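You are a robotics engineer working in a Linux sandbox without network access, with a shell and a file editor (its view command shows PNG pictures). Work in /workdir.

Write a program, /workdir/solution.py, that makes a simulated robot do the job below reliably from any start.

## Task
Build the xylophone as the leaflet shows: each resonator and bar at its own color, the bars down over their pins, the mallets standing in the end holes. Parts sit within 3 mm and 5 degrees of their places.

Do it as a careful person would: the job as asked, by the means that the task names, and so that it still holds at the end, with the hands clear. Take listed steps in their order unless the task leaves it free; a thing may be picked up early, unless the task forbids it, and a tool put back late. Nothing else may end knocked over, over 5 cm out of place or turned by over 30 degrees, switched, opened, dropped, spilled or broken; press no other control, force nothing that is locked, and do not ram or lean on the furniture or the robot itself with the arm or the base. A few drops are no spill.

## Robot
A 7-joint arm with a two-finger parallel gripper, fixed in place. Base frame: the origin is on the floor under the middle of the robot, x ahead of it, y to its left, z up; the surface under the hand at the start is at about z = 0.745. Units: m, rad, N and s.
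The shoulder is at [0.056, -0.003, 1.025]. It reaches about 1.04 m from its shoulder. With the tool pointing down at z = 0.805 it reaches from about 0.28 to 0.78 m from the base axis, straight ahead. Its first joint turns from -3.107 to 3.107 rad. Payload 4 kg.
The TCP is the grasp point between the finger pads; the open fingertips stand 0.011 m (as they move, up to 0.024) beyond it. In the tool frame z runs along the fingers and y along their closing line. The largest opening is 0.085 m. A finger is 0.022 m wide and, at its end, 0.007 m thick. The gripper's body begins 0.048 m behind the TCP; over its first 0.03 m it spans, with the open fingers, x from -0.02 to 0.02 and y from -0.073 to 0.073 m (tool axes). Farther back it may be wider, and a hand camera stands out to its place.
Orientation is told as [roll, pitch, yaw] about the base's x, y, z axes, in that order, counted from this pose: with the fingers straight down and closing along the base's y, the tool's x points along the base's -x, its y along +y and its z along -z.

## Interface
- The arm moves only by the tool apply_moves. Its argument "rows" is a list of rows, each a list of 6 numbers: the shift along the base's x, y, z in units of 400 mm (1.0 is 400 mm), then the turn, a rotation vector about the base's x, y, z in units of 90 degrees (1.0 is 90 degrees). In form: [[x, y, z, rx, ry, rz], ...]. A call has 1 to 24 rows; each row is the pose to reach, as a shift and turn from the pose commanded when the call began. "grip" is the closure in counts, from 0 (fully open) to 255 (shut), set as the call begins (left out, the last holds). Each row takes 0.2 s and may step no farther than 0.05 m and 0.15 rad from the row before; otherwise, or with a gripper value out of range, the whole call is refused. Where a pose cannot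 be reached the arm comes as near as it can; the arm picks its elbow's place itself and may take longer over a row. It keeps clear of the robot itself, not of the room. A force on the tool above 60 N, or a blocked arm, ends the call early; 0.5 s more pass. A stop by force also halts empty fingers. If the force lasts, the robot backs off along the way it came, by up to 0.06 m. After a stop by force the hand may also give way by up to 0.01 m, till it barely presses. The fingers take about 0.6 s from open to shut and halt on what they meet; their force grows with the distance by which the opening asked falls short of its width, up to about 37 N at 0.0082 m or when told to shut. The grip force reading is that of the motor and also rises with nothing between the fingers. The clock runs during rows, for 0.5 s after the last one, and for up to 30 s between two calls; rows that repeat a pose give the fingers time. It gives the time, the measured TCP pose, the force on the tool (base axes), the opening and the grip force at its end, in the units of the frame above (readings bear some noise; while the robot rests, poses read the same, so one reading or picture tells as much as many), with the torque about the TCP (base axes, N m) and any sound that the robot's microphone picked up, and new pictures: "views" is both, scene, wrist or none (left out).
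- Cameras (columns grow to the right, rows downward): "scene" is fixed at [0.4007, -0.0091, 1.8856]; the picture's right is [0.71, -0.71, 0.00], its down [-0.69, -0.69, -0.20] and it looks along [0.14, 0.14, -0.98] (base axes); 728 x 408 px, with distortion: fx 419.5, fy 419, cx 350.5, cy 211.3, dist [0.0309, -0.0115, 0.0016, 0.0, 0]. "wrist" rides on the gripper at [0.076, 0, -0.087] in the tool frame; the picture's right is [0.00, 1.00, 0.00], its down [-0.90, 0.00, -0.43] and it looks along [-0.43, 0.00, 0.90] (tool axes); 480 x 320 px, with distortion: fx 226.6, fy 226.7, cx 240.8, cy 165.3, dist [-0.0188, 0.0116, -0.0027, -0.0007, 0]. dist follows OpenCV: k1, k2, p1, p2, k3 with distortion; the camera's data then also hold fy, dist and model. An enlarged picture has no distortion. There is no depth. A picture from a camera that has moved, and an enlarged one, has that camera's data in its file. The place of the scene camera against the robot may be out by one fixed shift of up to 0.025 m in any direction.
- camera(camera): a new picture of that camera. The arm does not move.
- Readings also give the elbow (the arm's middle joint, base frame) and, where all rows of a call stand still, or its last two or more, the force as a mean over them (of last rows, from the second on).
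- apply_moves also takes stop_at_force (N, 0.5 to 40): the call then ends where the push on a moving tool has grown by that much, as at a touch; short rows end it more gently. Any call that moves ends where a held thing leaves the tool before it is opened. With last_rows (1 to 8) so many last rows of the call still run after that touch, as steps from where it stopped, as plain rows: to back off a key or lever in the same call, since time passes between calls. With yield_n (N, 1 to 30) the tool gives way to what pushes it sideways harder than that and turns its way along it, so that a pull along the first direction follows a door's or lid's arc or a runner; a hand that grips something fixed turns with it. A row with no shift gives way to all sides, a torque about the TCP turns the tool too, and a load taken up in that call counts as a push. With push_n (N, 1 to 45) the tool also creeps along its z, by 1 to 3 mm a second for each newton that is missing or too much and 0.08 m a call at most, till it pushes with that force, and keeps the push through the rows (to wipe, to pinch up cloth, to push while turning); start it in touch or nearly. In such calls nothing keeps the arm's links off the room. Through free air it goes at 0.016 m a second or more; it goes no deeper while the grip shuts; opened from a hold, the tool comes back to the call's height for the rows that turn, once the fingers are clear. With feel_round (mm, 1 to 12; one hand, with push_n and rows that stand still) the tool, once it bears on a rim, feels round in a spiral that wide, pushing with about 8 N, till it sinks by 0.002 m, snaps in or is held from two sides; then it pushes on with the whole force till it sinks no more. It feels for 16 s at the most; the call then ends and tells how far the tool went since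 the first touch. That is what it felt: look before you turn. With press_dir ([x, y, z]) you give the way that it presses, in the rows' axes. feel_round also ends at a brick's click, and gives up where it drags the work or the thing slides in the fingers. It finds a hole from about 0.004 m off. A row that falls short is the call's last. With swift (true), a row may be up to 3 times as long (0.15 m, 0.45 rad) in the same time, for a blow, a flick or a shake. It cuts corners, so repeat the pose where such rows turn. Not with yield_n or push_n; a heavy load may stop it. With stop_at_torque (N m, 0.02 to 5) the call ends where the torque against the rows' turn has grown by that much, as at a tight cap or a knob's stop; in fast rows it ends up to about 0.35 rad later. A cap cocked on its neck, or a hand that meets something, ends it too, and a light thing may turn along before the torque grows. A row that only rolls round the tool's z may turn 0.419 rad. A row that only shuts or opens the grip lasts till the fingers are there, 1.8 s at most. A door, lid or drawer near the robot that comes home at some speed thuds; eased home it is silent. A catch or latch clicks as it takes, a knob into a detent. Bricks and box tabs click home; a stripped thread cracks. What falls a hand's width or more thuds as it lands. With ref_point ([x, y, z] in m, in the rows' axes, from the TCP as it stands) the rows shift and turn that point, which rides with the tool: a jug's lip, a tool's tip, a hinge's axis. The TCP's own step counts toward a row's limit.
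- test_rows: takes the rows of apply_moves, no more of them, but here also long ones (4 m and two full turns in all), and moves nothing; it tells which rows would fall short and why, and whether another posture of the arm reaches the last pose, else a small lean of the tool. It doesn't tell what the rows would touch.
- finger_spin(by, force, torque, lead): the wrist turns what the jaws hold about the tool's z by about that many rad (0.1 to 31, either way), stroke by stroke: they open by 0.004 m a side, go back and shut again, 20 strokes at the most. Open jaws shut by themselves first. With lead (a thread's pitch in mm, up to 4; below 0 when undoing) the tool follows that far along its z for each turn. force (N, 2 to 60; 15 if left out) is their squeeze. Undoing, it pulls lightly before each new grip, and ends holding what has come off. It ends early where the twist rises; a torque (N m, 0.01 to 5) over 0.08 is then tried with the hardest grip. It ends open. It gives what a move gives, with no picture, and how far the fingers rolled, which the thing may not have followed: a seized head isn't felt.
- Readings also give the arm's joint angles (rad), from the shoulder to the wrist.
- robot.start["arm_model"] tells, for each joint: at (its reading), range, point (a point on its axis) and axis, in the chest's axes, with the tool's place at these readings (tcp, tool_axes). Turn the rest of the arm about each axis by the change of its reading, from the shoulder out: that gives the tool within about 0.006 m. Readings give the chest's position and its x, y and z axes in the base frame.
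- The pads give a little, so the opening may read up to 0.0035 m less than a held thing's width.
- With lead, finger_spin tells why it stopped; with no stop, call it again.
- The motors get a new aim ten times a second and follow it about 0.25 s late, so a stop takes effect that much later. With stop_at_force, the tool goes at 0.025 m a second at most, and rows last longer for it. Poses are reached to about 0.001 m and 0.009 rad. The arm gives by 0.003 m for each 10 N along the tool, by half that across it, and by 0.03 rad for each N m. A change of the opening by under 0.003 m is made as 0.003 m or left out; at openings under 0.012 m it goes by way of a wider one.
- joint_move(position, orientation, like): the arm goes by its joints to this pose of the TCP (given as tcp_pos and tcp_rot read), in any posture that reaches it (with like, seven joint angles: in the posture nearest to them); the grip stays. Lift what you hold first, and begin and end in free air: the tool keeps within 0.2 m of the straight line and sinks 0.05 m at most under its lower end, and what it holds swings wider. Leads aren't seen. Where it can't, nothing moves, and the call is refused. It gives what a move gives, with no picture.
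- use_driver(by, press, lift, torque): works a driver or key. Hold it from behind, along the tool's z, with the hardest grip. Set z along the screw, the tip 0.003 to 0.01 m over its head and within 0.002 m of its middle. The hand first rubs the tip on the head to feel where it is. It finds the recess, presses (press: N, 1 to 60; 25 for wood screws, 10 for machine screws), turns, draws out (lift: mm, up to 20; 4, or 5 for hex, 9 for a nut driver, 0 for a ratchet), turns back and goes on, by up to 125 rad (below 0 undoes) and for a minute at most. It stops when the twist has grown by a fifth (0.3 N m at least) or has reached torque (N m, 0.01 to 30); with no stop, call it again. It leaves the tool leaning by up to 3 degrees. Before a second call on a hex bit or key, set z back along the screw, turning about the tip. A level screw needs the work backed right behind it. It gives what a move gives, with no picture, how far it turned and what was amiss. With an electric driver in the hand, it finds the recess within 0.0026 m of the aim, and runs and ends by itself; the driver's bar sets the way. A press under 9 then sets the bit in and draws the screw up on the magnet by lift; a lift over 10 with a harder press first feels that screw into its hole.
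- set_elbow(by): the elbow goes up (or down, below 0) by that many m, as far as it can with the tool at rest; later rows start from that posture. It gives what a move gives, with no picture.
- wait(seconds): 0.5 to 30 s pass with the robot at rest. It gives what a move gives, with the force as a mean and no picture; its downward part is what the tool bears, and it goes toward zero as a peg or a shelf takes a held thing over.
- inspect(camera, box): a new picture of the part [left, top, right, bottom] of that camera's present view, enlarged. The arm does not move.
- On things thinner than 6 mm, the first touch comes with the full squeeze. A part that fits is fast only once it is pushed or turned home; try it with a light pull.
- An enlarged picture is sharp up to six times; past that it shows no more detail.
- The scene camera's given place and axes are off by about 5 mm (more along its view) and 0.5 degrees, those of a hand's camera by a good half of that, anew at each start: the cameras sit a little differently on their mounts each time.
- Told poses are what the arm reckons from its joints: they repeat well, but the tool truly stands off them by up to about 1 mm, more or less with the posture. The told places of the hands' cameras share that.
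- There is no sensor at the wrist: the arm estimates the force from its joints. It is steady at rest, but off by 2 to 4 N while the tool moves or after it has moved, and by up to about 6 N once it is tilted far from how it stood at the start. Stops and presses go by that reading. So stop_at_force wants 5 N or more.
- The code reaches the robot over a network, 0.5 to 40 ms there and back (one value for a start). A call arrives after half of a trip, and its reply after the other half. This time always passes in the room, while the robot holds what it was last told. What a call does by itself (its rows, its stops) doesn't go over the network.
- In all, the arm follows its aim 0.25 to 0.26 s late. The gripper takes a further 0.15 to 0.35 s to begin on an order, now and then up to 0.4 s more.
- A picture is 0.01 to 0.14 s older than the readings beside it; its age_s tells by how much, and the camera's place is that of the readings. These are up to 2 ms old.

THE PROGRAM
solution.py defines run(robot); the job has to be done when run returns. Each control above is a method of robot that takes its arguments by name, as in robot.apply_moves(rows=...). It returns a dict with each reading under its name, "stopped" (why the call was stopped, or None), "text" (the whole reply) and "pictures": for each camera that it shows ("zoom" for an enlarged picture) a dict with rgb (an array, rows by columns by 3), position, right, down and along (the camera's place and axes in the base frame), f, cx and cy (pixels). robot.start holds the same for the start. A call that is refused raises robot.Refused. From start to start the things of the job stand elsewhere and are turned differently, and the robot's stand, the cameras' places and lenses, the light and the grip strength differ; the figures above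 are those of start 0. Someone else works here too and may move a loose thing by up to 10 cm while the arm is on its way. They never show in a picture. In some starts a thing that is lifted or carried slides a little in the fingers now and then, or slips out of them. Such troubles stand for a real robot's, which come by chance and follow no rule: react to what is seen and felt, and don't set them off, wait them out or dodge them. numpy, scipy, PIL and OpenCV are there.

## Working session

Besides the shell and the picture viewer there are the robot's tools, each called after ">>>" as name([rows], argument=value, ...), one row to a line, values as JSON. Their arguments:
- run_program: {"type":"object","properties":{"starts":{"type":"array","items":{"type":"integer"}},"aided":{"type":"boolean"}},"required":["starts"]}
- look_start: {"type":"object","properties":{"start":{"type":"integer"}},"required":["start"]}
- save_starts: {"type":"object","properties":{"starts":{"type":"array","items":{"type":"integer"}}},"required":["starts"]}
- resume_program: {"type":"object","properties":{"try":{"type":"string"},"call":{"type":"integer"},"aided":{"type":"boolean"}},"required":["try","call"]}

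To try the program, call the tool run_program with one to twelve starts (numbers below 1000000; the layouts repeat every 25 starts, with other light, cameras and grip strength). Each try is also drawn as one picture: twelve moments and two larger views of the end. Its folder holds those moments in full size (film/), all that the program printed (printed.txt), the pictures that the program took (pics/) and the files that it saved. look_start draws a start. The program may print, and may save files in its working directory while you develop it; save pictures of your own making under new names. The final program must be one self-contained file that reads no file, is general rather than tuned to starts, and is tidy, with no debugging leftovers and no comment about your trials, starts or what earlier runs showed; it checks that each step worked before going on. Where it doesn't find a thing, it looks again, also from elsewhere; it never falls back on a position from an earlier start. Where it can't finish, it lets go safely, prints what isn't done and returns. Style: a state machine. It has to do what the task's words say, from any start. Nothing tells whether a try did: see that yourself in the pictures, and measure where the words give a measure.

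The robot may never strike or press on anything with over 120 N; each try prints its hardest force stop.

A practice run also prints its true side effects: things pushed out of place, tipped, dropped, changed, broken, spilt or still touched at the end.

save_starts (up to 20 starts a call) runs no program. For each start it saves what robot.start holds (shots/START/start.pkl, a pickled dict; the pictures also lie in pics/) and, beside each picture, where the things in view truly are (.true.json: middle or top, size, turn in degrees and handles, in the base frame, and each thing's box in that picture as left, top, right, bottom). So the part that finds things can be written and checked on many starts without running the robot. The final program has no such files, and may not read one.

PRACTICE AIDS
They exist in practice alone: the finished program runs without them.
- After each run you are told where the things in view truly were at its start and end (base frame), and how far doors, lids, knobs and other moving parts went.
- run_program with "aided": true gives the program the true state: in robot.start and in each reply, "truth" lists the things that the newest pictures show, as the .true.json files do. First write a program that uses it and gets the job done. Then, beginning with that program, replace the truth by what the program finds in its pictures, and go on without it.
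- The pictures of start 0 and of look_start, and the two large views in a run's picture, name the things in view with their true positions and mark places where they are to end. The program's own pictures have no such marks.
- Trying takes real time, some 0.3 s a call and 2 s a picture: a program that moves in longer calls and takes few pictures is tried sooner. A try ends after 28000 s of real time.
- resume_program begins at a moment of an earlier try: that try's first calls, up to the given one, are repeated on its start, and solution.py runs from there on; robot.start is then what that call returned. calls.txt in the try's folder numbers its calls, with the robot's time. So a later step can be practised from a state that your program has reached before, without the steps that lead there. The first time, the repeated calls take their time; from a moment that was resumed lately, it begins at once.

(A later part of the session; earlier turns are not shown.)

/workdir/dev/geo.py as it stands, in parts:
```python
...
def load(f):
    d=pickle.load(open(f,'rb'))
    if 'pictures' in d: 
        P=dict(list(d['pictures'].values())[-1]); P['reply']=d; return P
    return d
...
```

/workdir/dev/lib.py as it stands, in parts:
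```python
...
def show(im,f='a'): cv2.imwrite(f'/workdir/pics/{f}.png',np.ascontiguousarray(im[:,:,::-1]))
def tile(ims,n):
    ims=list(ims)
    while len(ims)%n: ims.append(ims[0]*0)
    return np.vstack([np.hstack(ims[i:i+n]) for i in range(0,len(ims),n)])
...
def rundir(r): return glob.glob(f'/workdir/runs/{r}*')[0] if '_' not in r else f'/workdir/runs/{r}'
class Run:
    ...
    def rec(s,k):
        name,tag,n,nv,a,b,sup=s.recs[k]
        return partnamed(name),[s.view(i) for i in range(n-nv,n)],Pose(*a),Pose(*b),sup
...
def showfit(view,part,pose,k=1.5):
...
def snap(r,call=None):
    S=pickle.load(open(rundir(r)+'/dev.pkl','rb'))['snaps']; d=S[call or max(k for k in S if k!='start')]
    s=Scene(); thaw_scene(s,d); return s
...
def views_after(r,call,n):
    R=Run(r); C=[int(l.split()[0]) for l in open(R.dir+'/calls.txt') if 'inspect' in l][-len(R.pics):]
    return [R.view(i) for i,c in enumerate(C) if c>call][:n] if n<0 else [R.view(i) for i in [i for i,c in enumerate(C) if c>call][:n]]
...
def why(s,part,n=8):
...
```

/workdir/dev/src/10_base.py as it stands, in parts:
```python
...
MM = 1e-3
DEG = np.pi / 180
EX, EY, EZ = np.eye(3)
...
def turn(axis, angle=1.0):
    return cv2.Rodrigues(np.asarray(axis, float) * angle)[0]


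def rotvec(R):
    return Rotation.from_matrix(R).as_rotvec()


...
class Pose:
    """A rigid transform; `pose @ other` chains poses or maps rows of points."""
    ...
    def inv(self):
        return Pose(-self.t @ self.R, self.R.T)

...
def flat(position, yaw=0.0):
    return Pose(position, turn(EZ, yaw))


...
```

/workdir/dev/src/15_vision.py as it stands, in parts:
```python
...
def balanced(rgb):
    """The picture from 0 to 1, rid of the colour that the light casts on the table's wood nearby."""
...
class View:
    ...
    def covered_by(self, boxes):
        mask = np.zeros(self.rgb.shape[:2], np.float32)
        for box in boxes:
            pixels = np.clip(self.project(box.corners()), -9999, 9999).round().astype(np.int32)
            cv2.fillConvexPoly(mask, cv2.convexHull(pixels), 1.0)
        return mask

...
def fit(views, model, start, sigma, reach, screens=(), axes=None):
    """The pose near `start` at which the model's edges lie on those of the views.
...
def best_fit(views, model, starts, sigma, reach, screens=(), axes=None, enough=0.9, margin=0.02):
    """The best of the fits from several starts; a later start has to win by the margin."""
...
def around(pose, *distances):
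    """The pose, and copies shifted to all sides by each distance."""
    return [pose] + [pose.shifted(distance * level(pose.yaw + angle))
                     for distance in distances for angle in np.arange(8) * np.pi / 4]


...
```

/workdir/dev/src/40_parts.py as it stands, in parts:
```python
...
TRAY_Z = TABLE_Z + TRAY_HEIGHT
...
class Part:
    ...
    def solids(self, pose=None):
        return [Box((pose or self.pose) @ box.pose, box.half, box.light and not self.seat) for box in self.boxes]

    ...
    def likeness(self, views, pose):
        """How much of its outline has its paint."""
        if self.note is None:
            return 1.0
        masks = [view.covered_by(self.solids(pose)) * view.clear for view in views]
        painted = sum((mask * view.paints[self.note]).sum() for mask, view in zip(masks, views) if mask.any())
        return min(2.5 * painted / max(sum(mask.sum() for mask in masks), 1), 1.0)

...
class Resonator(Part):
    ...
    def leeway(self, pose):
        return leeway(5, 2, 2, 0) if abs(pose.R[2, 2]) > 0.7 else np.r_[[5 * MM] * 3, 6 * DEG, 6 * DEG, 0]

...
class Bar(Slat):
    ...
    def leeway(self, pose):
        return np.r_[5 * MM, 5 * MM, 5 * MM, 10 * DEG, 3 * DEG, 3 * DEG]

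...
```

```bash
cd /workdir/dev && cat src/15_vision.py
```

```text
# ================================================================ pictures
def to_lab(rgb):
    return cv2.cvtColor(np.asarray(rgb, np.float32) / 255, cv2.COLOR_RGB2Lab)


def balanced(rgb):
    """The picture from 0 to 1, rid of the colour that the light casts on the table's wood nearby."""
    small = cv2.resize(rgb, (48, 32), interpolation=cv2.INTER_AREA) + 2.0
    tint = np.log(small / TABLE_WOOD)
    tint, light = tint - tint[..., 1:2], small.max(axis=2)
    lit = (light > max(0.6 * np.percentile(light, 90), 90)) & (light < 250)
    cast = np.zeros_like(tint)
    for spread, blur in ((0.25, 12), (0.12, 7), (0.08, 5)):
        weight = lit * np.exp(-(((tint - cast) * (1, 1, 1.5) / spread) ** 2).sum(axis=2))
        total, share = (cv2.GaussianBlur(image, (0, 0), blur) for image in (weight[..., None] * tint, weight))
        cast = np.clip((total + 0.05 * cast) / (share[..., None] + 0.05), (-0.15, 0, -0.25), (0.5, 0, 0.2))
    return np.float32(rgb * np.exp(-cv2.resize(cast, rgb.shape[1::-1])) / 255)


def told_camera(picture):
    axes = np.column_stack([picture[name] for name in ("right", "down", "along")])
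    return Pose(picture["position"], Rotation.from_matrix(axes).as_matrix())


class View:
    """A picture without distortion, with the true pose of its camera."""

    def __init__(self, picture, camera, tool=None, gap=0.0):
        self.rgb = picture["rgb"]
        self.lab = to_lab(self.rgb)
        smooth = cv2.GaussianBlur(balanced(self.rgb), (0, 0), 0.7)
        self.hue, self.saturation, self.value = cv2.split(cv2.cvtColor(smooth, cv2.COLOR_RGB2HSV))
        self.f, self.centre = picture["f"], np.array([picture["cx"], picture["cy"]])
        self.camera, self.tool = camera, tool
        self.size = np.array(self.rgb.shape[1::-1])
        self.screens = [box.placed(tool) for box in finger_boxes(gap)] if tool else []
        self.clear = 1 - self.covered_by(self.screens)

    def project(self, points):
        local = self.camera.inv @ points
        return self.f * local[..., :2] / np.maximum(local[..., 2:], 1e-3) + self.centre

    def covered_by(self, boxes):
        mask = np.zeros(self.rgb.shape[:2], np.float32)
        for box in boxes:
            pixels = np.clip(self.project(box.corners()), -9999, 9999).round().astype(np.int32)
            cv2.fillConvexPoly(mask, cv2.convexHull(pixels), 1.0)
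        return mask

    def frames(self, points, border):
        pixels = self.project(points)
        return np.all((pixels > border) & (pixels < self.size - 1 - border), axis=-1)

    def sees(self, points, screens=()):
        seen = self.frames(points, 5)
        for box in [*self.screens, *screens]:
            seen &= ~box.hides(self.camera.t, points)
        return seen

    def read(self, pixels, image, border=cv2.BORDER_CONSTANT):
        """Values of the image at a two-dimensional array of pixel positions."""
        return cv2.remap(image, pixels.astype(np.float32), None, cv2.INTER_LINEAR, borderMode=border)

    def pixel_size(self, point):
        return (self.camera.inv @ point)[2] / self.f

    def hue_near(self, hue, spread):
        return ramp(np.abs(np.abs(np.abs(self.hue - hue) - 180) - 180), 1.5 * spread, 0.7 * spread)

    @cached_property
    def paints(self):
        """For each note, how much each pixel looks like its paint."""
        return [self.hue_near(hue, spread) * np.interp(self.saturation, saturations, (0, 1, 1, 0))
                * ramp(self.value, dark, 1.6 * dark) for hue, spread, saturations, dark in PAINT_RANGE]

    @cached_property
    def wooden(self):
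        return (self.hue_near(28, 16) > 0.5) & (np.abs(self.saturation - 0.46) < 0.26) & (self.value > 0.4)

    def grey(self, darkest, lightest):
        """How grey each pixel is beside the table's wood, within shares of the wood's brightness."""
        wood = self.wooden if self.wooden.any() else ~self.wooden
        light = self.value / np.median(self.value[wood])
        return (ramp(self.saturation / np.median(self.saturation[wood]), 0.85, 0.6)
                * (light > darkest) * (light < lightest))


def stands_out(image, size, limit):
    """How much brighter each pixel is than its neighbourhood, from -0.5 to 0.5."""
    light = np.log(image + 0.03)
    return np.clip((light - cv2.blur(light, (size, size))) / limit, -1, 1) / 2


def grid_on(pose, half, step):
    """A grid of points on the xy plane of a pose; x runs along the rows."""
    x, y = (np.arange(-round(h / step), round(h / step) + 1) * step for h in half)
    return pose @ np.stack([*np.meshgrid(x, y), np.zeros((len(y), len(x)))], axis=-1)


class Survey:
    """Views of a patch of the table, merged on level planes to search for shapes."""
    STEP = 2 * MM

    def __init__(self, views, middle, half, known=()):
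        self.views, self.middle, self.half = views, middle, half
        self.grid = grid_on(flat([*middle.t[:2], 0], middle.yaw), half, self.STEP)
        self.open = [view.clear for view in views]
        self.pass_over(known)

    def pass_over(self, boxes):
        """Leaves things that are already accounted for out of later searches."""
        self.open = [mask * (1 - view.covered_by(boxes)) for view, mask in zip(self.views, self.open)]

    def with_only(self, known):
        """The same survey, with nothing but these boxes passed over."""
        return Survey(self.views, self.middle, self.half, known)

    def fill(self, feature, shapes):
        """The mean of feature(view) over each row of points."""
        total = seen = 0
        for view, mask in zip(self.views, self.open):
            pixels = view.project(shapes)
            total += view.read(pixels, np.float32(feature(view) * mask)).sum(axis=1)
            seen += view.read(pixels, mask).sum(axis=1)
        return total / np.maximum(seen, 1.5 * shapes.shape[1])

    def plan(self, feature, z):
        """The mean of feature(view) on the grid at height z."""
        ground = self.ground(z)
        corners = np.array([(0, 0), (-1, 0), (-1, -1), (0, -1)]) % ground.shape[1::-1]
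        total = np.zeros((*ground.shape[:2], 2), np.float32)
        for view, mask in zip(self.views, self.open):
            local = view.camera.inv @ ground[corners[:, 1], corners[:, 0]]
            pixels = view.f * local[:, :2] / local[:, 2:] + view.centre
            warp = cv2.getPerspectiveTransform(np.float32(pixels), np.float32(corners))
            total += cv2.warpPerspective(np.float32(np.dstack([feature(view) * mask, mask])), warp,
                                         ground.shape[1::-1])
        return total[..., 0] / np.maximum(total[..., 1], 0.5)

    def ground(self, z):
        return self.grid + z * EZ

    def search(self, clues, z, size, yaws=(0.0,), count=2, apart=0.02):
        """The poses of the best matches at height z; a clue is a feature and its pattern(x, y)."""
        plans = [self.plan(feature, z) for feature, _ in clues]
        ground, local = self.ground(z), grid_on(Pose(), (size, size), self.STEP)
        best, best_yaw = np.full(plans[0].shape, -np.inf), np.zeros(plans[0].shape)
        for yaw in yaws:
            x, y, _ = np.moveaxis(flat((0, 0, 0), yaw).inv @ local, -1, 0)
            score = sum(cv2.filter2D(plan, -1, np.float32(pattern(x, y)), borderType=cv2.BORDER_CONSTANT)
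                        for plan, (_, pattern) in zip(plans, clues))
            best_yaw[score > best] = yaw
            best = np.maximum(best, score)
        matches = []
        for _ in range(count):
            at = np.unravel_index(best.argmax(), best.shape)
            if best[at] > 0.1:
                matches.append(flat(ground[at], self.middle.yaw + best_yaw[at]))
            best[np.linalg.norm(ground - ground[at], axis=-1) < apart] = -np.inf
        return matches


def contrast(inside, *outsides):
    """A pattern that gives the mean over `inside` less the means over the `outsides`."""
    return inside / inside.sum() - sum(part / part.sum() for part in outsides) / max(len(outsides), 1)


def slab_pattern(long, wide, halo=0.006):
    def pattern(x, y):
        along, across = np.abs(x) - long, np.abs(y) - wide
        return contrast(ramp(np.maximum(along, across), 1 * MM, -1 * MM),
                        (along < 0) & (across > 2 * MM) & (across < halo),
                        (across < 0) & (along > 2 * MM) & (along < halo + 2 * MM))
    return pattern


def ring_pattern(*rings):
    """The first ring against the others; each is given by its two radii."""
    def pattern(x, y):
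        radius = np.hypot(x, y)
        return contrast(*(ramp(radius, inner - MM, inner + MM) * ramp(radius, outer + MM, outer - MM)
                          for inner, outer in rings))
    return pattern


# ================================================================ fitting models to edges
@dataclass
class Edges:
    """Points on the borders of even faces, with the way along and the way into the face."""
    points: np.ndarray
    along: np.ndarray
    inward: np.ndarray
    face: np.ndarray

    @staticmethod
    def of(points, along, inward):
        along, inward = (np.broadcast_to(v, points.shape) for v in (along, inward))
        return Edges(points, along, inward, np.zeros(len(points), int))

    @staticmethod
    def joined(pieces, one_face=False):
        """All the pieces; their faces stay apart unless they are to count as one."""
        pieces = [piece for piece in pieces if len(piece.points)] or [NO_EDGES]
        firsts = np.cumsum([0] + [piece.face.max(initial=0) + 1 for piece in pieces])
        faces = np.concatenate([piece.face + first for piece, first in zip(pieces, firsts)])
        columns = zip(*((piece.points, piece.along, piece.inward) for piece in pieces))
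        return Edges(*map(np.concatenate, columns), faces * (not one_face))

    def __getitem__(self, keep):
        return Edges(self.points[keep], self.along[keep], self.inward[keep], self.face[keep])

    def placed(self, pose):
        return Edges(pose @ self.points, self.along @ pose.R.T, self.inward @ pose.R.T, self.face)


NO_EDGES = Edges.of(np.zeros((0, 3)), EX, EY)


def line(a, b, inward, count):
    a, b = np.array(a, float), np.array(b, float)
    share = (np.arange(count)[:, None] + 0.5) / count
    return Edges.of(a + share * (b - a), unit(b - a), inward)


def oblong(centre, half, counts):
    pieces = []
    for side in (-1, 1):
        for along, across, long, wide, count in ((EX, EY, half[0], half[1], counts[0]),
                                                 (EY, EX, half[1], half[0], counts[1])):
            middle, reach = centre + side * wide * across, (long - 1 * MM) * along
            pieces.append(line(middle - reach, middle + reach, -side * across, count))
    return Edges.joined(pieces, one_face=True)


def circle(centre, radius, count, hole=False, middle=0.0, spread=np.pi):
    angle = middle + ((np.arange(count) + 0.5) / count * 2 - 1) * spread
    out = np.column_stack([np.cos(angle), np.sin(angle), np.zeros(count)])
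    return Edges.of(centre + radius * out, np.cross(EZ, out), out if hole else -out)


def flanks(eye, half, bottom, counts):
    """The lower borders of those sides of a block that show from the eye."""
    pieces = []
    for across, along, count in ((1, 0, counts[0]), (0, 1, counts[1])):
        out, reach = np.eye(3)[across] * np.sign(eye[across]), np.eye(3)[along] * half[along]
        middle = out * half[across] + bottom * EZ
        if (eye - middle) @ out > 0:
            pieces.append(line(middle - reach, middle + reach, EZ, count))
    return Edges.joined(pieces)


def wall(eye, radius, low, high, count, foot=np.zeros(3)):
    """The two outlines of an upright cylinder's wall."""
    sight = eye - foot
    spread = np.arccos(radius / max(np.hypot(*sight[:2]), radius))
    outs = [level(bearing(sight) + side * spread) for side in (-1, 1) if spread > 0.5]
    return Edges.joined([line(foot + radius * out + low * EZ, foot + radius * out + high * EZ, -out, count)
                         for out in outs])


def rim(eye, radius, z, inward, count):
    """The arc where the near side of an upright cylinder's wall ends."""
    spread = np.arccos(radius / max(np.hypot(*eye[:2]), radius))
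    arc = circle(z * EZ, radius, count * (spread > 0.5), middle=bearing(eye), spread=0.8 * spread)
    return Edges.of(arc.points, arc.along, inward * EZ)


def clear_of_disc(edges, eye, radius, z):
    """The edges that a level disc on the z axis does not hide."""
    ray = eye - edges.points
    share = (z - edges.points[:, 2]) / ray[:, 2]
    crossing = edges.points + share[:, None] * ray
    return edges[(share < 0) | (share > 1) | (np.hypot(*crossing[:, :2].T) > radius)]


def find_edges(view, edges, reach):
    """Looks across each edge for where its face's colour ends: places, normals, strengths."""
    at = view.project(edges.points)
    along = unit(view.project(edges.points + 0.1 * MM * edges.along) - at)
    normal = along[:, ::-1] * (1, -1)
    inside = view.project(edges.points + 0.1 * MM * edges.inward) - at
    normal *= np.where((normal * inside).sum(axis=1) > 0, -1, 1)[:, None]
    pad = 6
    offsets = np.arange(-np.ceil(2 * reach) - pad, np.ceil(2 * reach) + pad + 1) / 2
    across = at[:, None] + normal[:, None] * offsets[:, None]
    profile = sum(view.read(across + k * along[:, None], view.lab, cv2.BORDER_REPLICATE)
                  for k in (-1, 0, 1)) / 3
    slope = 2 * np.linalg.norm(gaussian_filter1d(profile, 1.7, axis=1, order=1), axis=2)
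    before = np.roll(profile, 4, axis=1)
    usual = np.zeros((len(at), 3))
    sample = len(offsets) // 2 - int(min(reach, 3)) - 4
    for face in np.unique(edges.face):
        usual[edges.face == face] = np.median(profile[edges.face == face, sample], axis=0)
    odd = np.linalg.norm((before - usual[:, None]) * (0.7, 1, 1), axis=2)
    peak = (slope >= np.roll(slope, 1, axis=1)) & (slope > np.roll(slope, -1, axis=1))
    merit = peak * np.sqrt(slope) / (1 + (odd / 10) ** 2) / (1 + (offsets / reach) ** 2)
    rows, best = np.arange(len(at)), merit[:, pad:-pad].argmax(axis=1) + pad
    left, top, right = (slope[rows, best + k] for k in (-1, 0, 1))
    fine = np.clip((left - right) / (2 * np.minimum(left - 2 * top + right, -1e-6)), -0.5, 0.5)
    strength = ramp(top, 0.8, 2.8) * peak[rows, best] * (odd[rows, best] < 30)
    return at + normal * (offsets[best] + fine / 2)[:, None], normal, strength


@dataclass
class Fit:
    pose: Pose
    support: float = 0.0
    count: int = 0


def fit(views, model, start, sigma, reach, screens=(), axes=None):
    """The pose near `start` at which the model's edges lie on those of the views.

    `model(eye)` gives the edges that show from a point in the model's axes; `sigma` is how far
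    the start may be off, along and about the given axes or its own. The support is the share of
    the edges that are found; a long part gets little from its sides where its ends are missing.
    """
    sigma = np.maximum(np.array(sigma, float), 1e-7)
    step, support, count = np.zeros(6), 0.0, 0
    for search in (reach, reach / 2, 1 * MM, 1 * MM):
        pose, found, traits = start.nudged(step, axes), [], []
        for view in views:
            if view.frames(pose.t, -600):
                edges = model(pose.inv @ view.camera.t)
                edges = edges[view.sees(pose @ edges.points, screens)]
                if len(edges.points):
                    world = edges.placed(pose)
                    pixels = max(search / view.pixel_size(world.points.mean(axis=0)), 2.0)
                    at, normal, strength = find_edges(view, world, pixels)
                    found.append((view, edges.points, at, normal))
                    traits.append((strength, np.full(len(at), pixels), np.abs(edges.inward[:, 0]) > 0.7))
        count = sum(len(points) for _, points, _, _ in found)
        if count < 12:
            return Fit(pose)
        strength, window, crosswise = map(np.concatenate, zip(*traits))

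        def misses(trial):
            moved = start.nudged(trial, axes)
            return np.concatenate([((view.project(moved @ points) - at) * normal).sum(axis=1)
                                   for view, points, at, normal in found])

        miss = misses(step)
        slopes = np.column_stack([(misses(step + 1e-5 * e) - miss) / 1e-5 for e in np.eye(6)])
        for share in (0.6, 0.4, 0.25, 0.25):
            weight = strength / (1 + (miss / (share * window)) ** 2) ** 2 / (share * window) ** 2 / 4
            stiffness = slopes.T @ (slopes * weight[:, None]) + np.diag(sigma ** -2)
            step = step - np.linalg.solve(stiffness, slopes.T @ (weight * miss) + step / sigma ** 2)
            miss = misses(step)
        hits = strength * (np.abs(miss) < window / 2)
        support = min(hits.mean(), hits[crosswise].mean() + 0.3 if crosswise.sum() > 8 else 1)
    return Fit(start.nudged(step, axes), support, count)


def best_fit(views, model, starts, sigma, reach, screens=(), axes=None, enough=0.9, margin=0.02):
    """The best of the fits from several starts; a later start has to win by the margin."""
    best = Fit(starts[0])
    for start in starts:
        found = fit(views, model, start, sigma, reach, screens, axes)
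        if found.support > best.support + margin:
            best = found
        if best.support > enough:
            break
    return best


def around(pose, *distances):
    """The pose, and copies shifted to all sides by each distance."""
    return [pose] + [pose.shifted(distance * level(pose.yaw + angle))
                     for distance in distances for angle in np.arange(8) * np.pi / 4]


def leeway(shift, lift, tilt, spin):
    """A `sigma` for `fit`, from millimetres and degrees."""
    return np.r_[np.array([shift, shift, lift]) * MM, np.array([tilt, tilt, spin]) * DEG]
```

```bash
cd /workdir/dev && Q=1 python3 - <<'EOF'
from lib import *
R=Run('033_start147')
ks=[k for k,r in enumerate(R.recs) if r[0]=='yellow resonator'][:2]
ims=[]
for k in ks[:1]:
    p,V,a,b,sup=R.rec(k); v=V[-1]
    m=v.covered_by(p.solids(b))>0
    print(k,p.likeness(V,b),np.percentile(v.hue[m],[10,30,50,70,90]),np.percentile(v.saturation[m],[10,30,50,70,90]),np.percentile(v.value[m],[10,30,50,70,90]))
    ims+= [v.rgb,np.uint8(np.clip(balanced(v.rgb),0,1)*255)]
V=views_after('033_start147',74,3)
ims+=[V[0].rgb,V[1].rgb]
show(tile(ims,2))
EOF
```

```text
12 0.004999070720346211 [13.9  18.62 21.36 26.09 28.6 ] [0.73 0.8  0.96 0.99 1.  ] [0.13 0.24 0.43 0.73 0.82]
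```

View /workdir/pics/a.png

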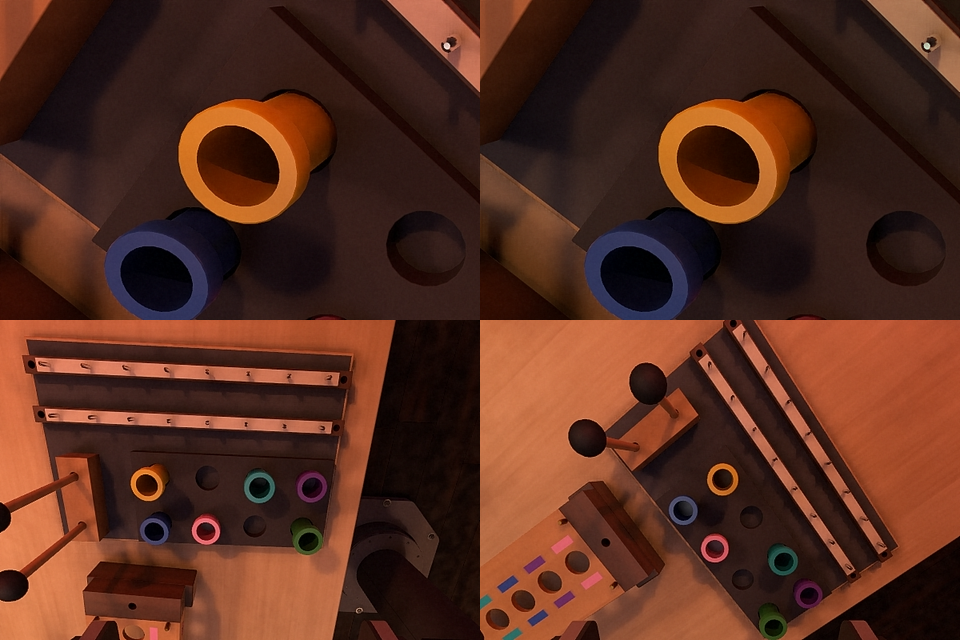

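```bash
cd /workdir/dev && Q=1 python3 - <<'EOF'
from lib import *
s=snap('033_start135',88)if 0 else None
S=pickle.load(open(rundir('033_start135')+'/dev.pkl','rb'))['snaps']; print(list(S)[:30])
k=[k for k in S if k!='start' and k>84][0]
s=snap('033_start135',k); p=s.parts[2]; print(p.pose); why(s,p,10)
V=views_after('033_start135',80,5)
show(tile([v.rgb for v in V[:4]],2))
EOF
sed -n 55,85p ../runs/033_start135/log.txt
```

```text
['start', 15, 34, 50, 67, 79, 84, 90, 95, 99, 105, 110, 114, 121, 136, 141, 145, 151, 156, 160, 166, 171, 175, 181, 186, 190, 197, 202, 206, 212]
<lib.Pose object at 0x7f99feb65310>
   -6.4 pin rail reach True True grip 11 cost 2.0 lean 42 tw 137
   -6.6 tray reach True True grip 12 cost 2.0 lean 51 tw 160
   -7.5 pin rail reach True True grip 11 cost 2.0 lean 42 tw 83
   -7.5 pin rail reach True True grip 12 cost 2.0 lean 50 tw 123
   -8.0 pin rail reach True True grip 11 cost 2.0 lean 40 tw 100
   -8.3 pin rail reach True True grip 21 cost 2.0 lean 40 tw -80
   -8.7 pin rail reach True True grip 21 cost 2.0 lean 42 tw -97
   -9.1 pin rail reach True True grip 12 cost 2.0 lean 51 tw 99
   -10.7 blue resonator reach True True grip 11 cost 2.0 lean 49 tw -155
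   -11.0 tray reach True True grip 12 cost 2.0 lean 56 tw 80
  held 0.86 76 [0.0, 0.0, -0.0] [0.2, 0.0, -0.0]
    line [-0.2, -0.9, 0.0] [-5.9, 3.9, -0.0]
    line [0.6, 0.3, -0.1] [2.7, -3.6, -0.0]
    line [-0.1, -0.1, -0.6] [2.7, -3.6, -0.0]
  lowered [0.4, 0.3, -0.1] [1.5, -3.6, 0.0] [0.9, 0.1, 3.0] 31.90
143 #66 CHECK orange resonator
  frame 0.97 123 <0.1 -0.3 0.2 y-0.0 t0.0>
  check 0.85 54 <0.8 0.2 -0.1 y-0.0 t0.1>
143 #67 CHOOSE orange resonator
143 #67 LOCATE yellow resonator
  aside 0.82 74 <-0.3 0.5 1.1 y0.0 t0.2>
  plan 3.95 <5.9 -0.0 16.1 y0.0 t165.0> seat tool <631.8 -428.2 884.5 y-150.0 t165.0> -150.00
  above 0.86 0.87 76 <0.2 0.1 -0.4 y-0.0 t0.0> <637.1 -425.1 818.1 y-0.0 t0.0>
154 #72 PICK yellow resonator
  gripped 32.50 20.20 [-0.2, -0.2, 0.0] [0.6, 0.6, 3.2]
  stop stopped in row 6: the held thing left the tool; the commanded pose is now the measured one [0.2, -0.8, 1.1] [-0.1, -0.1, 1.1] 
SETBACK yellow resonator the arm was stopped on its way
161 #75 RECOVER yellow resonator
166 #79 REVIEW yellow resonator
  frame 1.00 200 <-0.1 -0.4 -0.0 y0.1 t0.0>
  frame 0.98 199 <-0.2 0.2 -0.4 y0.0 t0.0>
174 #84 SEARCH yellow resonator
  search yellow resonator 0.78 148 0.78 <691.3 -446.8 772.0 y2.2 t85.4>
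182 #90 CHOOSE yellow resonator
182 #90 LOCATE yellow resonator
  aside 0.86 44 <-0.5 -0.3 -0.1 y0.0 t0.5>
SETBACK yellow resonator there is no way to grip the part
190 #92 RECOVER yellow resonator
194 #95 REVIEW yellow resonator
  frame 0.94 198 <0.5 -0.5 0.1 y-0.0 t0.0>
  frame 0.97 198 <-0.8 0.6 -0.2 y0.0 t0.0>
```

View /workdir/pics/a.png

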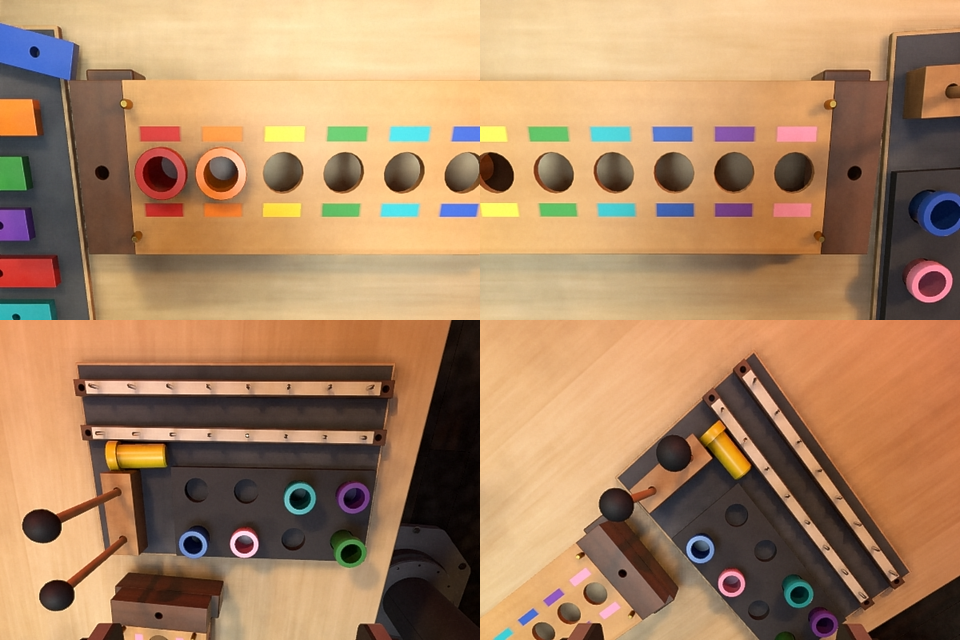

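```bash
cd /workdir/dev && Q=1 python3 - <<'EOF'
from lib import *
V=views_after('033_start139',336,3)
W=views_after('033_start149',15,9)
show(tile([v.rgb for v in V[:3]]+[w.rgb for w in W[3:9]],3))
EOF
grep -n -B12 -A14 '#329 MOUNT' ../runs/033_start139/log.txt | cut -c1-200; head -40 ../runs/033_start149/log.txt | cut -c1-150
```

```text
322-  check 1.00 64 <0.7 0.1 -0.2 y0.0 t0.2>
323-547 #318 CHOOSE green bar
324-547 #318 REVIEW green bar
325-  frame 0.96 122 <-0.1 -0.1 -0.1 y-0.0 t0.0>
326-  frame 0.97 228 <-0.2 -0.2 -0.1 y0.0 t0.0>
327-551 #322 CHOOSE green bar
328-551 #322 LOCATE teal bar
329-  aside 0.97 85 <0.3 0.2 -0.2 y-0.1 t0.5>
330-  plan 3.62 <0.0 0.0 24.4 y0.0 t180.0> seat tool <442.0 231.4 835.3 y89.2 t180.0> 89.16
331-  above 0.99 1.00 68 <-0.2 0.4 0.5 y0.2 t0.1> <441.6 231.2 761.4 y89.3 t0.1>
332-557 #326 PICK teal bar
333-  gripped 25.90 36.60 [0.1, -0.2, 0.1] [0.9, 0.0, 0.2]
334:564 #329 MOUNT teal bar
335-  stop stopped in row 7: the held thing left the tool; the commanded pose is now the measured one [0.5, 0.3, -0.7] [-80.3, 212.5, 4.6] 
336-SETBACK teal bar the arm was stopped on its way
337-565 #330 RECOVER teal bar
338-570 #334 REVIEW teal bar
339-  elbow -0.65 [-0.1, 0.4, -0.5, 1.6, 0.2, 1.2, 0.5] [-0.2, -0.1, -0.4]
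340-  frame 0.94 124 <-0.0 0.4 0.1 y-0.0 t0.0>
341-  frame 0.99 228 <0.3 -0.5 -0.1 y0.0 t0.0>
342-576 #339 SEARCH teal bar
343-  search teal bar 0.27 214 0.26 <481.1 128.2 811.9 y111.5 t24.7>
344-582 #345 SURVEY teal bar
345-  elbow -0.51 [-0.0, 0.2, -0.5, 1.6, 0.1, 1.4, 0.6] [-0.3, 0.2, -0.0]
346-  elbow -0.62 [0.2, 0.6, -0.5, 1.0, 0.1, 1.6, 1.0] [0.0, -0.2, 0.1]
347-  search teal bar 0.28 199 0.28 <477.0 135.4 794.6 y-70.8 t21.7>
348-618 #366 CHOOSE teal bar
0 #0 FIND_FRAME None
  seek 0.77 0.97 304 <604.7 49.6 833.0 y-94.9 t0.0>
11 #5 CALIBRATE None
  calibrated 0.59 [1.1, 0.5, 2.7] <604.0 47.2 831.1 y-94.5 t0.0>
30 #15 SURVEY None
  elbow 0.77 [-0.2, 0.8, 0.3, 0.6, -0.1, 1.6, -1.3] [0.2, -0.0, 0.1]
  search red bar 1.00 138 1.00 <477.5 401.0 762.2 y-88.1 t4.7>
  search orange bar 0.93 211 0.93 <604.2 397.5 761.9 y-88.1 t1.9>
  search yellow bar 0.96 218 0.96 <352.3 389.1 762.2 y-88.0 t0.4>
  search green bar 0.88 209 0.88 <562.1 404.1 762.1 y-88.2 t2.7>
  search teal bar 0.93 174 0.93 <435.8 391.8 761.3 y-88.0 t2.5>
  search blue bar 0.88 171 0.88 <645.9 406.7 762.7 y-88.1 t1.3>
  search purple bar 0.97 195 0.97 <520.2 394.6 762.4 y-88.2 t0.8>
  search pink bar 0.92 179 0.92 <393.7 398.6 761.7 y-87.9 t1.5>
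  search pin rail 0.84 466 0.84 <505.7 -319.3 771.2 y-1.1 t1.4>
  search pin rail 0.34 358 0.34 <721.7 408.6 765.8 y-83.1 t9.4>
  search mallet 0.82 187 0.82 <628.1 -205.5 936.6 y-94.5 t2.1>
  search mallet 0.80 186 0.80 <627.1 -262.2 936.4 y-94.5 t1.3>
  search red resonator 0.89 226 0.89 <488.1 -259.2 836.7 y-94.5 t1.9>
  search orange resonator 0.79 183 0.79 <431.0 -201.7 826.2 y-94.5 t1.5>
  search yellow resonator 0.88 270 0.88 <546.0 -260.0 819.2 y-94.5 t1.3>
  search green resonator 0.88 201 0.88 <372.9 -200.6 814.6 y-94.5 t1.4>
  search teal resonator 0.90 139 0.90 <430.1 -257.9 808.4 y-94.5 t0.3>
  search blue resonator 0.88 295 0.88 <547.0 -204.0 802.5 y-94.5 t1.3>
  search purple resonator 0.89 130 0.89 <384.9 -367.2 796.9 y-94.5 t0.4>
  search pink resonator 0.83 285 0.83 <488.9 -202.8 794.5 y-94.5 t0.3>
57 #35 SURVEY None
  search pin rail 0.32 275 0.32 <299.7 156.5 752.5 y-90.0 t60.3>
115 #55 CHOOSE None
115 #55 LOCATE red resonator
  aside 0.83 76 <0.4 -0.2 0.0 y-0.0 t1.1>
  plan 0.35 <-0.0 -0.0 14.4 y0.0 t180.0> seat tool <488.4 -259.3 901.3 y-30.0 t180.0> -30.00
  above 0.81 0.66 76 <-0.6 0.2 -1.8 y0.0 t0.0> <487.7 -259.1 835.1 y0.0 t0.0>
150 #59 PICK red resonator
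  gripped 32.80 23.80 [0.2, 0.1, -0.4] [-0.1, 0.4, 0.2]
157 #62 MOUNT red resonator
  frame 0.99 164 <-0.2 -0.1 0.2 y-0.0 t0.0>
  held 0.97 78 [0.2, 0.2, -0.4] [-0.1, 0.2, -0.0]
  frame 0.97 130 <0.1 0.1 -0.2 y-0.0 t0.0>
  held 0.98 78 [0.0, 0.0, -0.1] [0.0, -0.0, -0.0]
```

View /workdir/pics/a.png

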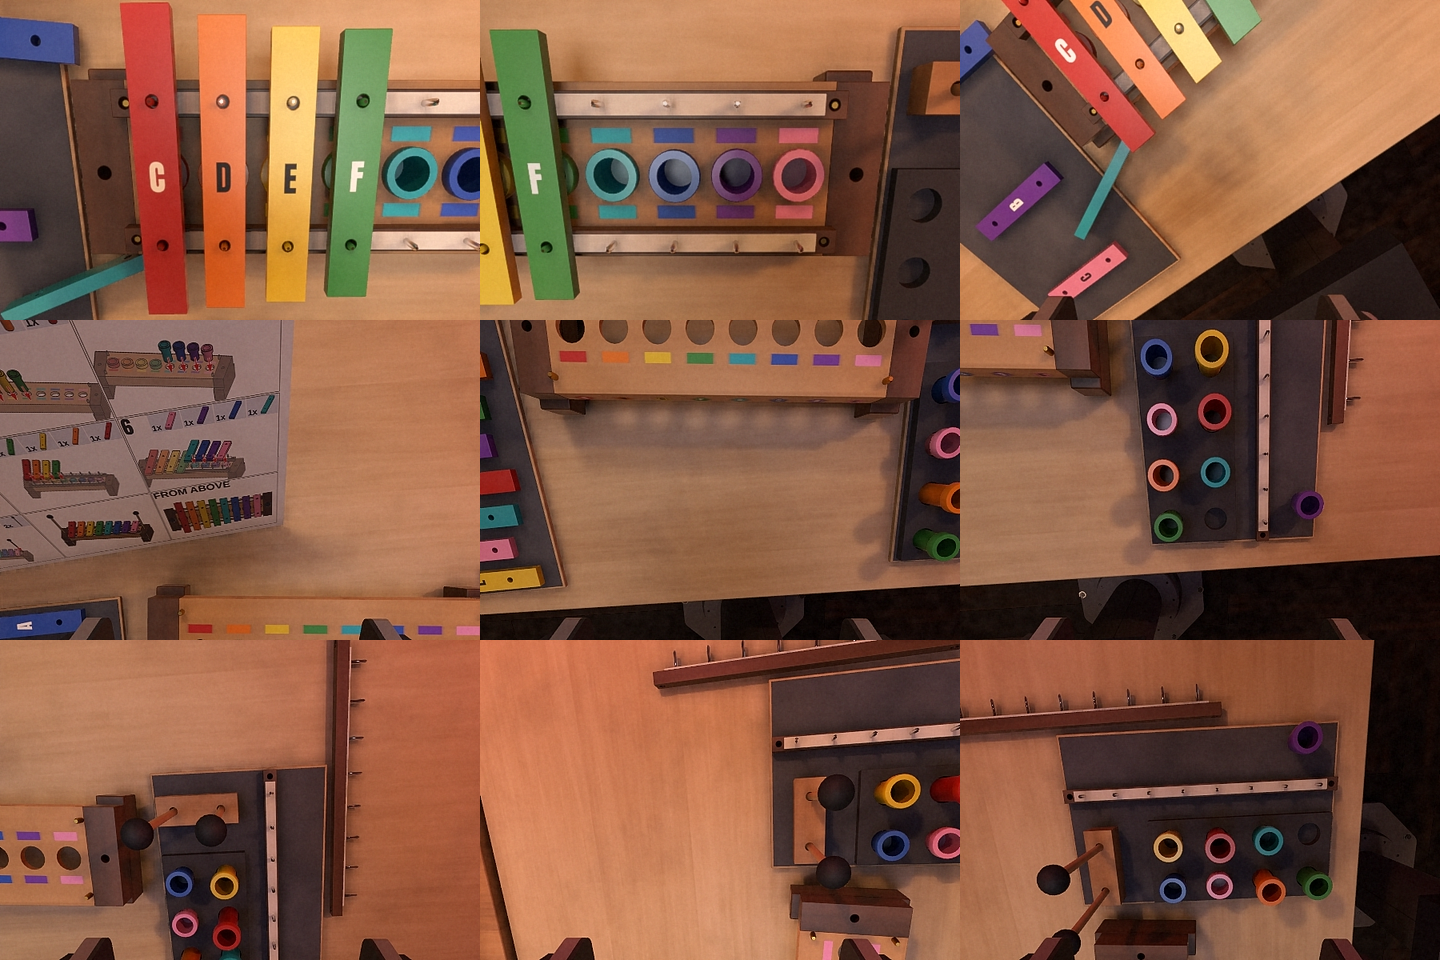

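```bash
cd /workdir/dev && sed -n '/#312 LOCATE/,/#360/p' ../runs/033_start141/log.txt | cut -c1-170 | grep -v '^    line' | head -70; echo; head -32 ../runs/033_start141/log.txt | grep -n -i 'mallet'; sed -n '/#426 LOCATE/,$p' ../runs/033_start141/log.txt | cut -c1-150 | grep -v '^    line\|frame \|REVIEW\|RECOVER\|CHOOSE' | head -50
```

```text
545 #312 LOCATE blue bar
  aside 0.88 65 <0.3 -1.5 -0.8 y-0.1 t14.4>
SETBACK blue bar there is no way to grip the part
549 #314 RECOVER blue bar
554 #317 REVIEW blue bar
  frame 0.92 80 <-0.2 -0.2 -0.1 y-0.0 t0.0>
  frame 0.99 189 <0.2 -0.0 -0.2 y0.0 t0.0>
559 #321 SEARCH blue bar
  search blue bar 0.86 189 0.86 <645.5 340.7 761.4 y92.4 t0.8>
568 #327 CHOOSE blue bar
568 #327 LOCATE blue bar
  aside 0.88 65 <-0.5 -3.2 -2.4 y-0.2 t15.2>
  plan 3.83 <0.0 0.0 24.4 y0.0 t180.0> seat tool <628.3 340.1 833.2 y92.2 t164.8> 92.21
  above 0.84 0.63 68 <-0.9 -0.3 -2.0 y0.1 t1.7> <648.6 339.9 759.6 y92.3 t16.9>
573 #331 PICK blue bar
  gripped 27.60 32.80 [0.2, 0.3, 0.5] [-1.1, 1.1, 2.2]
580 #334 MOUNT blue bar
  frame 0.95 132 <-0.3 0.4 0.0 y0.0 t0.0>
  held 0.68 68 [-3.0, 0.7, 3.2] [0.5, -0.0, 0.2]
  frame 0.90 120 <0.3 0.0 -0.1 y0.0 t0.0>
  held 0.63 68 [-0.1, 0.0, 0.3] [0.2, 0.0, -0.0]
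  stop stopped in row 8: the force on the tool changed by as much as was asked; the commanded pose now lies on the row's line, as far along as the tool got [0.9, -0.6, 0.
  lowered [0.4, -0.0, 15.6] [-1.8, 0.5, 0.7] [0.9, -0.6, 0.1] 27.20
  frame 0.92 122 <-0.0 -0.1 0.2 y-0.1 t0.0>
  held 0.63 68 [-0.1, -0.1, 0.0] [0.1, 0.1, 0.0]
  frame 0.91 120 <-0.1 -0.1 -0.1 y0.0 t0.0>
  held 0.64 68 [-0.1, 0.0, 0.1] [0.2, -0.0, -0.0]
  stop stopped in row 8: the force on the tool changed by as much as was asked; the commanded pose now lies on the row's line, as far along as the tool got [0.0, 0.4, 0.8
  lowered [-0.1, -0.2, 15.0] [0.1, 0.6, 0.6] [0.0, 0.4, 0.8] 27.20
  frame 0.92 123 <0.0 -0.0 0.1 y-0.0 t0.0>
  held 0.64 68 [-0.0, -0.1, -0.3] [0.1, 0.3, -0.1]
  frame 0.89 120 <-0.1 0.1 -0.0 y0.0 t0.0>
  held 0.64 68 [-0.0, -0.0, 0.1] [0.2, -0.1, 0.1]
  stop stopped in row 9: the force on the tool changed by as much as was asked; the commanded pose now lies on the row's line, as far along as the tool got [-0.5, 0.3, -0
  lowered [0.1, -0.2, 14.9] [-2.5, 2.5, 0.5] [-0.5, 0.3, -0.3] 27.20
  frame 0.90 121 <0.1 -0.0 0.0 y-0.0 t0.0>
  held 0.68 68 [-0.0, -0.0, -0.1] [0.1, 0.1, -0.0]
  frame 0.92 118 <0.2 -0.1 0.0 y0.0 t0.0>
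  held 0.72 67 [2.6, 0.1, -1.1] [0.3, -1.6, -0.0]
  stop stopped in row 8: the force on the tool changed by as much as was asked; the commanded pose now lies on the row's line, as far along as the tool got [0.0, 1.3, 0.8
  lowered [0.1, 0.3, 15.9] [-1.2, -2.1, -0.8] [0.0, 1.3, 0.8] 27.20
  frame 0.88 123 <-0.2 0.2 -0.0 y-0.0 t0.0>
  held 0.68 68 [0.0, -0.3, -0.3] [0.1, -0.9, 0.2]
  frame 0.88 123 <0.3 0.1 0.1 y0.0 t0.0>
  held 0.60 67 [-0.1, 0.1, 0.3] [0.3, -0.3, 0.1]
  stop stopped in row 8: the force on the tool changed by as much as was asked; the commanded pose now lies on the row's line, as far along as the tool got [0.4, 0.7, 1.8
  lowered [-0.4, 0.5, 16.2] [-4.3, -2.1, 1.4] [0.4, 0.7, 1.8] 27.20
SETBACK blue bar the part did not go home
637 #364 RECOVER blue bar
640 #367 MOUNT blue bar
  frame 0.94 130 <-0.3 0.0 -0.0 y-0.0 t0.0>
  held 0.69 67 [0.1, -0.1, -0.1] [0.1, -0.9, -0.1]
  frame 0.90 123 <-0.0 -0.1 0.1 y0.0 t0.0>
  held 0.66 67 [0.0, -0.0, 0.0] [0.2, -0.1, 0.0]
  lowered [-0.0, 0.5, 2.0] [-1.1, 3.0, 1.0] [1.3, 0.5, -0.3] 27.20
653 #374 CHECK blue bar
  frame 0.85 113 <0.1 -0.3 -0.0 y-0.0 t0.0>
  check 0.98 60 <1.6 0.4 -0.2 y-0.4 t0.4>
653 #375 CHOOSE blue bar
653 #375 LOCATE purple bar
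  aside 0.98 85 <-0.6 -1.2 -0.8 y-0.3 t3.2>
  plan 3.00 <0.0 0.0 24.4 y0.0 t180.0> seat tool <520.8 327.1 835.4 y92.1 t180.0> 92.08
  above 0.94 0.57 68 <-0.5 0.2 0.3 y0.2 t0.0> <520.6 326.6 761.4 y92.3 t0.0>
659 #379 PICK purple bar
  gripped 26.00 29.00 [0.3, -0.1, -0.1] [-0.8, 1.2, -0.4]
665 #382 MOUNT purple bar
  frame 0.89 90 <-0.4 0.3 0.1 y0.0 t0.0>
  held 0.91 65 [-0.2, 0.1, 1.1] [0.0, 0.2, 0.1]
  frame 0.95 75 <0.1 0.0 0.2 y0.0 t0.0>
  held 0.94 65 [-0.0, -0.0, 0.0] [0.0, -0.0, -0.0]

17:  search mallet 0.83 190 0.83 <625.0 -313.7 934.5 y-87.1 t1.2>
18:  search mallet 0.30 104 0.30 <356.6 -445.1 935.4 y-87.1 t2.4>
31:  search mallet 0.52 76 0.38 <983.9 -329.2 876.0 y-11.9 t49.7>
733 #426 LOCATE mallet
  aside 0.07 76 <0.7 3.3 2.0 y-0.0 t0.8>
SETBACK mallet the part is not where it was
745 #435 SEARCH mallet
  search mallet 0.50 127 0.50 <1079.4 -53.7 775.4 y-1.7 t92.0>
754 #441 LOCATE mallet
  aside 0.25 78 <0.1 0.5 0.5 y-0.0 t0.4>
SETBACK mallet the part is not where it was
772 #450 SEARCH mallet
  search mallet 0.49 222 0.49 <1192.6 -14.9 760.0 y-7.7 t99.2>
780 #456 LOCATE mallet
  aside 0.37 78 <-1.2 0.4 0.6 y0.0 t0.3>
SETBACK mallet the part is not where it was
797 #465 SEARCH mallet
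  search mallet 0.52 234 0.52 <1185.7 -15.8 769.4 y-7.5 t99.4>
805 #471 LOCATE mallet
  aside 0.39 78 <-10.4 -1.4 -0.5 y-0.0 t0.8>
SETBACK mallet the part is not where it was
823 #480 SEARCH mallet
  search mallet 0.50 234 0.50 <1187.2 -12.6 780.7 y-96.7 t96.2>
831 #486 LOCATE mallet
  aside 0.42 78 <14.8 -1.2 -1.1 y0.0 t0.1>
SETBACK mallet the part is not where it was
848 #495 SEARCH mallet
  elbow 0.54 [-0.0, 1.0, 0.5, 0.5, -0.5, 1.1, -0.6] [0.6, -0.8, -0.0]
  search mallet 0.54 102 0.52 <1311.7 -194.0 811.3 y67.7 t117.4>
857 #502 LOCATE mallet
  aside 0.00 0 <0.0 0.0 0.0 y0.0 t0.0>
SETBACK mallet the part is not where it was
874 #511 SEARCH mallet
  elbow 0.56 [-0.1, 1.1, 0.4, 0.5, -0.5, 1.0, -0.7] [-0.1, 0.1, 0.0]
  search mallet 0.46 217 0.46 <1094.9 -359.2 758.9 y-3.0 t85.1>
884 #518 LOCATE mallet
  aside 0.38 78 <1.4 1.3 1.8 y-0.0 t0.2>
SETBACK mallet the part is not where it was
902 #527 SEARCH mallet
  elbow 0.53 [-0.4, 1.1, 0.4, 0.5, -0.4, 1.0, -0.7] [0.1, -0.1, 0.1]
  search mallet 0.52 224 0.42 <1096.2 -358.5 757.6 y-1.3 t88.1>
912 #534 SURVEY mallet
  elbow 0.69 [-0.4, 0.3, 0.7, 1.5, -0.3, 1.4, 1.2] [-0.3, 0.3, -0.2]
  elbow 0.60 [-0.5, 0.7, 0.4, 0.7, -0.4, 1.7, 0.8] [-0.2, -0.2, 0.5]
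  elbow 0.71 [-0.2, 0.8, 0.5, 0.5, -0.3, 1.7, -1.0] [-0.2, 0.1, 0.3]
  search mallet 0.77 200 0.77 <625.0 -257.4 935.0 y-87.2 t1.5>
951 #556 LOCATE mallet
  elbow 0.58 [-0.5, 0.5, 0.3, 1.1, -0.0, 1.5, -0.8] [0.2, -0.3, 0.4]
  aside 0.88 74 <0.3 0.5 -1.2 y0.0 t2.5>
  plan 0.01 <0.0 0.0 13.7 y0.0 t180.0> seat tool <623.9 -260.2 998.7 y-30.0 t177.4> -30.00
  above 0.78 0.80 72 <-0.3 0.5 -0.4 y0.0 t2.3> <625.1 -257.2 934.7 y0.0 t1.4>
964 #561 PICK mallet
  gripped 24.80 27.70 [0.1, -0.3, -0.5] [1.0, -1.3, -0.1]
```

```bash
cd /workdir/dev && for s in 136 140 155; do grep -B3 -A12 'SETBACK blue bar there is no way' ../runs/033_start$s/log.txt | grep -v 'frame\|REVIEW\|RECOVER' | cut -c1-170; echo; done
```

```text
490 #288 CHOOSE teal bar
490 #288 LOCATE blue bar
  aside 0.87 61 <0.2 -1.5 0.2 y0.3 t20.6>
SETBACK blue bar there is no way to grip the part
503 #297 SEARCH blue bar
  search blue bar 0.89 195 0.89 <650.3 286.0 761.2 y86.9 t1.6>
511 #303 CHOOSE blue bar
511 #303 LOCATE blue bar
  aside 0.80 85 <2.2 1.0 5.0 y0.3 t1.5>
  plan 3.13 <0.0 0.0 24.4 y0.0 t180.0> seat tool <650.5 287.7 837.6 y87.1 t180.0> 87.15
  above 0.83 0.57 68 <-2.0 -0.7 -1.7 y-0.3 t0.0> <651.1 285.7 761.4 y86.9 t0.0>
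516 #307 PICK blue bar

523 #312 CHOOSE teal bar
523 #312 LOCATE blue bar
  aside 0.86 65 <0.3 -2.1 -1.5 y-0.2 t16.1>
SETBACK blue bar there is no way to grip the part
537 #321 SEARCH blue bar
  search blue bar 0.91 182 0.91 <675.4 -250.7 762.2 y46.5 t3.4>
545 #327 CHOOSE blue bar
545 #327 LOCATE blue bar
  aside 0.81 85 <2.1 1.4 4.6 y0.0 t2.5>
  plan 3.07 <0.0 0.0 24.4 y0.0 t180.0> seat tool <676.1 -249.2 838.0 y46.6 t180.0> 46.63
  above 0.83 0.85 68 <-2.3 -0.4 -2.2 y-0.2 t0.1> <674.8 -251.2 761.5 y46.4 t0.1>
551 #331 PICK blue bar

500 #293 CHOOSE teal bar
500 #293 LOCATE blue bar
  aside 0.87 61 <0.3 -2.2 0.1 y0.2 t21.2>
SETBACK blue bar there is no way to grip the part
513 #302 SEARCH blue bar
  search blue bar 0.86 183 0.86 <662.6 335.0 762.0 y91.2 t1.3>
521 #308 CHOOSE blue bar
521 #308 LOCATE blue bar
  aside 0.87 61 <-0.3 -2.8 -2.0 y0.1 t21.2>
  plan 7.96 <0.0 -6.6 18.1 y0.0 t160.0> <384.4 -18.4 751.5 y-55.1 t0.0> tool <663.2 335.0 831.2 y91.4 t178.7> 91.37
  above 0.87 0.92 71 <-0.4 1.9 0.5 y-0.3 t18.0> <662.7 334.7 761.8 y91.2 t3.3>
  plan 3.25 <0.0 0.0 24.4 y0.0 t180.0> seat tool <658.5 334.2 836.0 y91.2 t176.7> 91.20
```

```bash
cd /workdir/dev && Q=1 python3 - <<'EOF'
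from lib import *
ims=[]
for r in ('033_start136','033_start141'):
    R=Run(r)
    k=[k for k,x in enumerate(R.recs) if x[0]=='blue bar'][0]
    p,V,a,b,sup=R.rec(k); v=V[-1]
    im=showfit(v,p,b,1.5); ims.append(np.uint8(np.clip(im*1.6,0,255)))
    for roll in (0,-18,18):
        f=fit([v],p.edges,a@Pose(R=turn(EX,roll*DEG)),p.leeway(a),3*MM); d=a.inv@f.pose; print(r,roll,round(f.support,2),f.count,d.t/MM,rotvec(d.R)/DEG)
    fl=flat([*a.t[:2],TRAY_Z+.0065],a.yaw)
    f=best_fit([v],p.edges,around(fl,2*MM),leeway(5,.3,.3,3),3*MM); print('flat',f.support,f.count,(fl.inv@f.pose).t/MM)
    ims.append(np.uint8(np.clip(showfit(v,p,f.pose,1.5)*1.6,0,255)))
show(tile(ims,2))
EOF
```

```text
033_start136 0 0.81 85 [0.29 1.08 1.16] [-0.69 -0.18  0.3 ]
033_start136 -18 0.87 61 [ 0.24 -1.54  0.25] [-20.61  -0.4    0.25]
033_start136 18 0.81 85 [0.29 1.1  1.16] [-0.54 -0.18  0.29]
flat 0.7411765 85 [ 0.2   1.48 -0.04]
033_start141 0 0.85 85 [0.28 0.93 0.25] [-0.3   0.62  0.07]
033_start141 -18 0.66 61 [ 0.27 -0.31 -0.06] [-13.48   0.02   0.9 ]
033_start141 18 0.85 85 [0.27 0.99 0.36] [-0.06  0.48  0.11]
flat 0.77849793 85 [ 0.12  1.58 -0.05]
```

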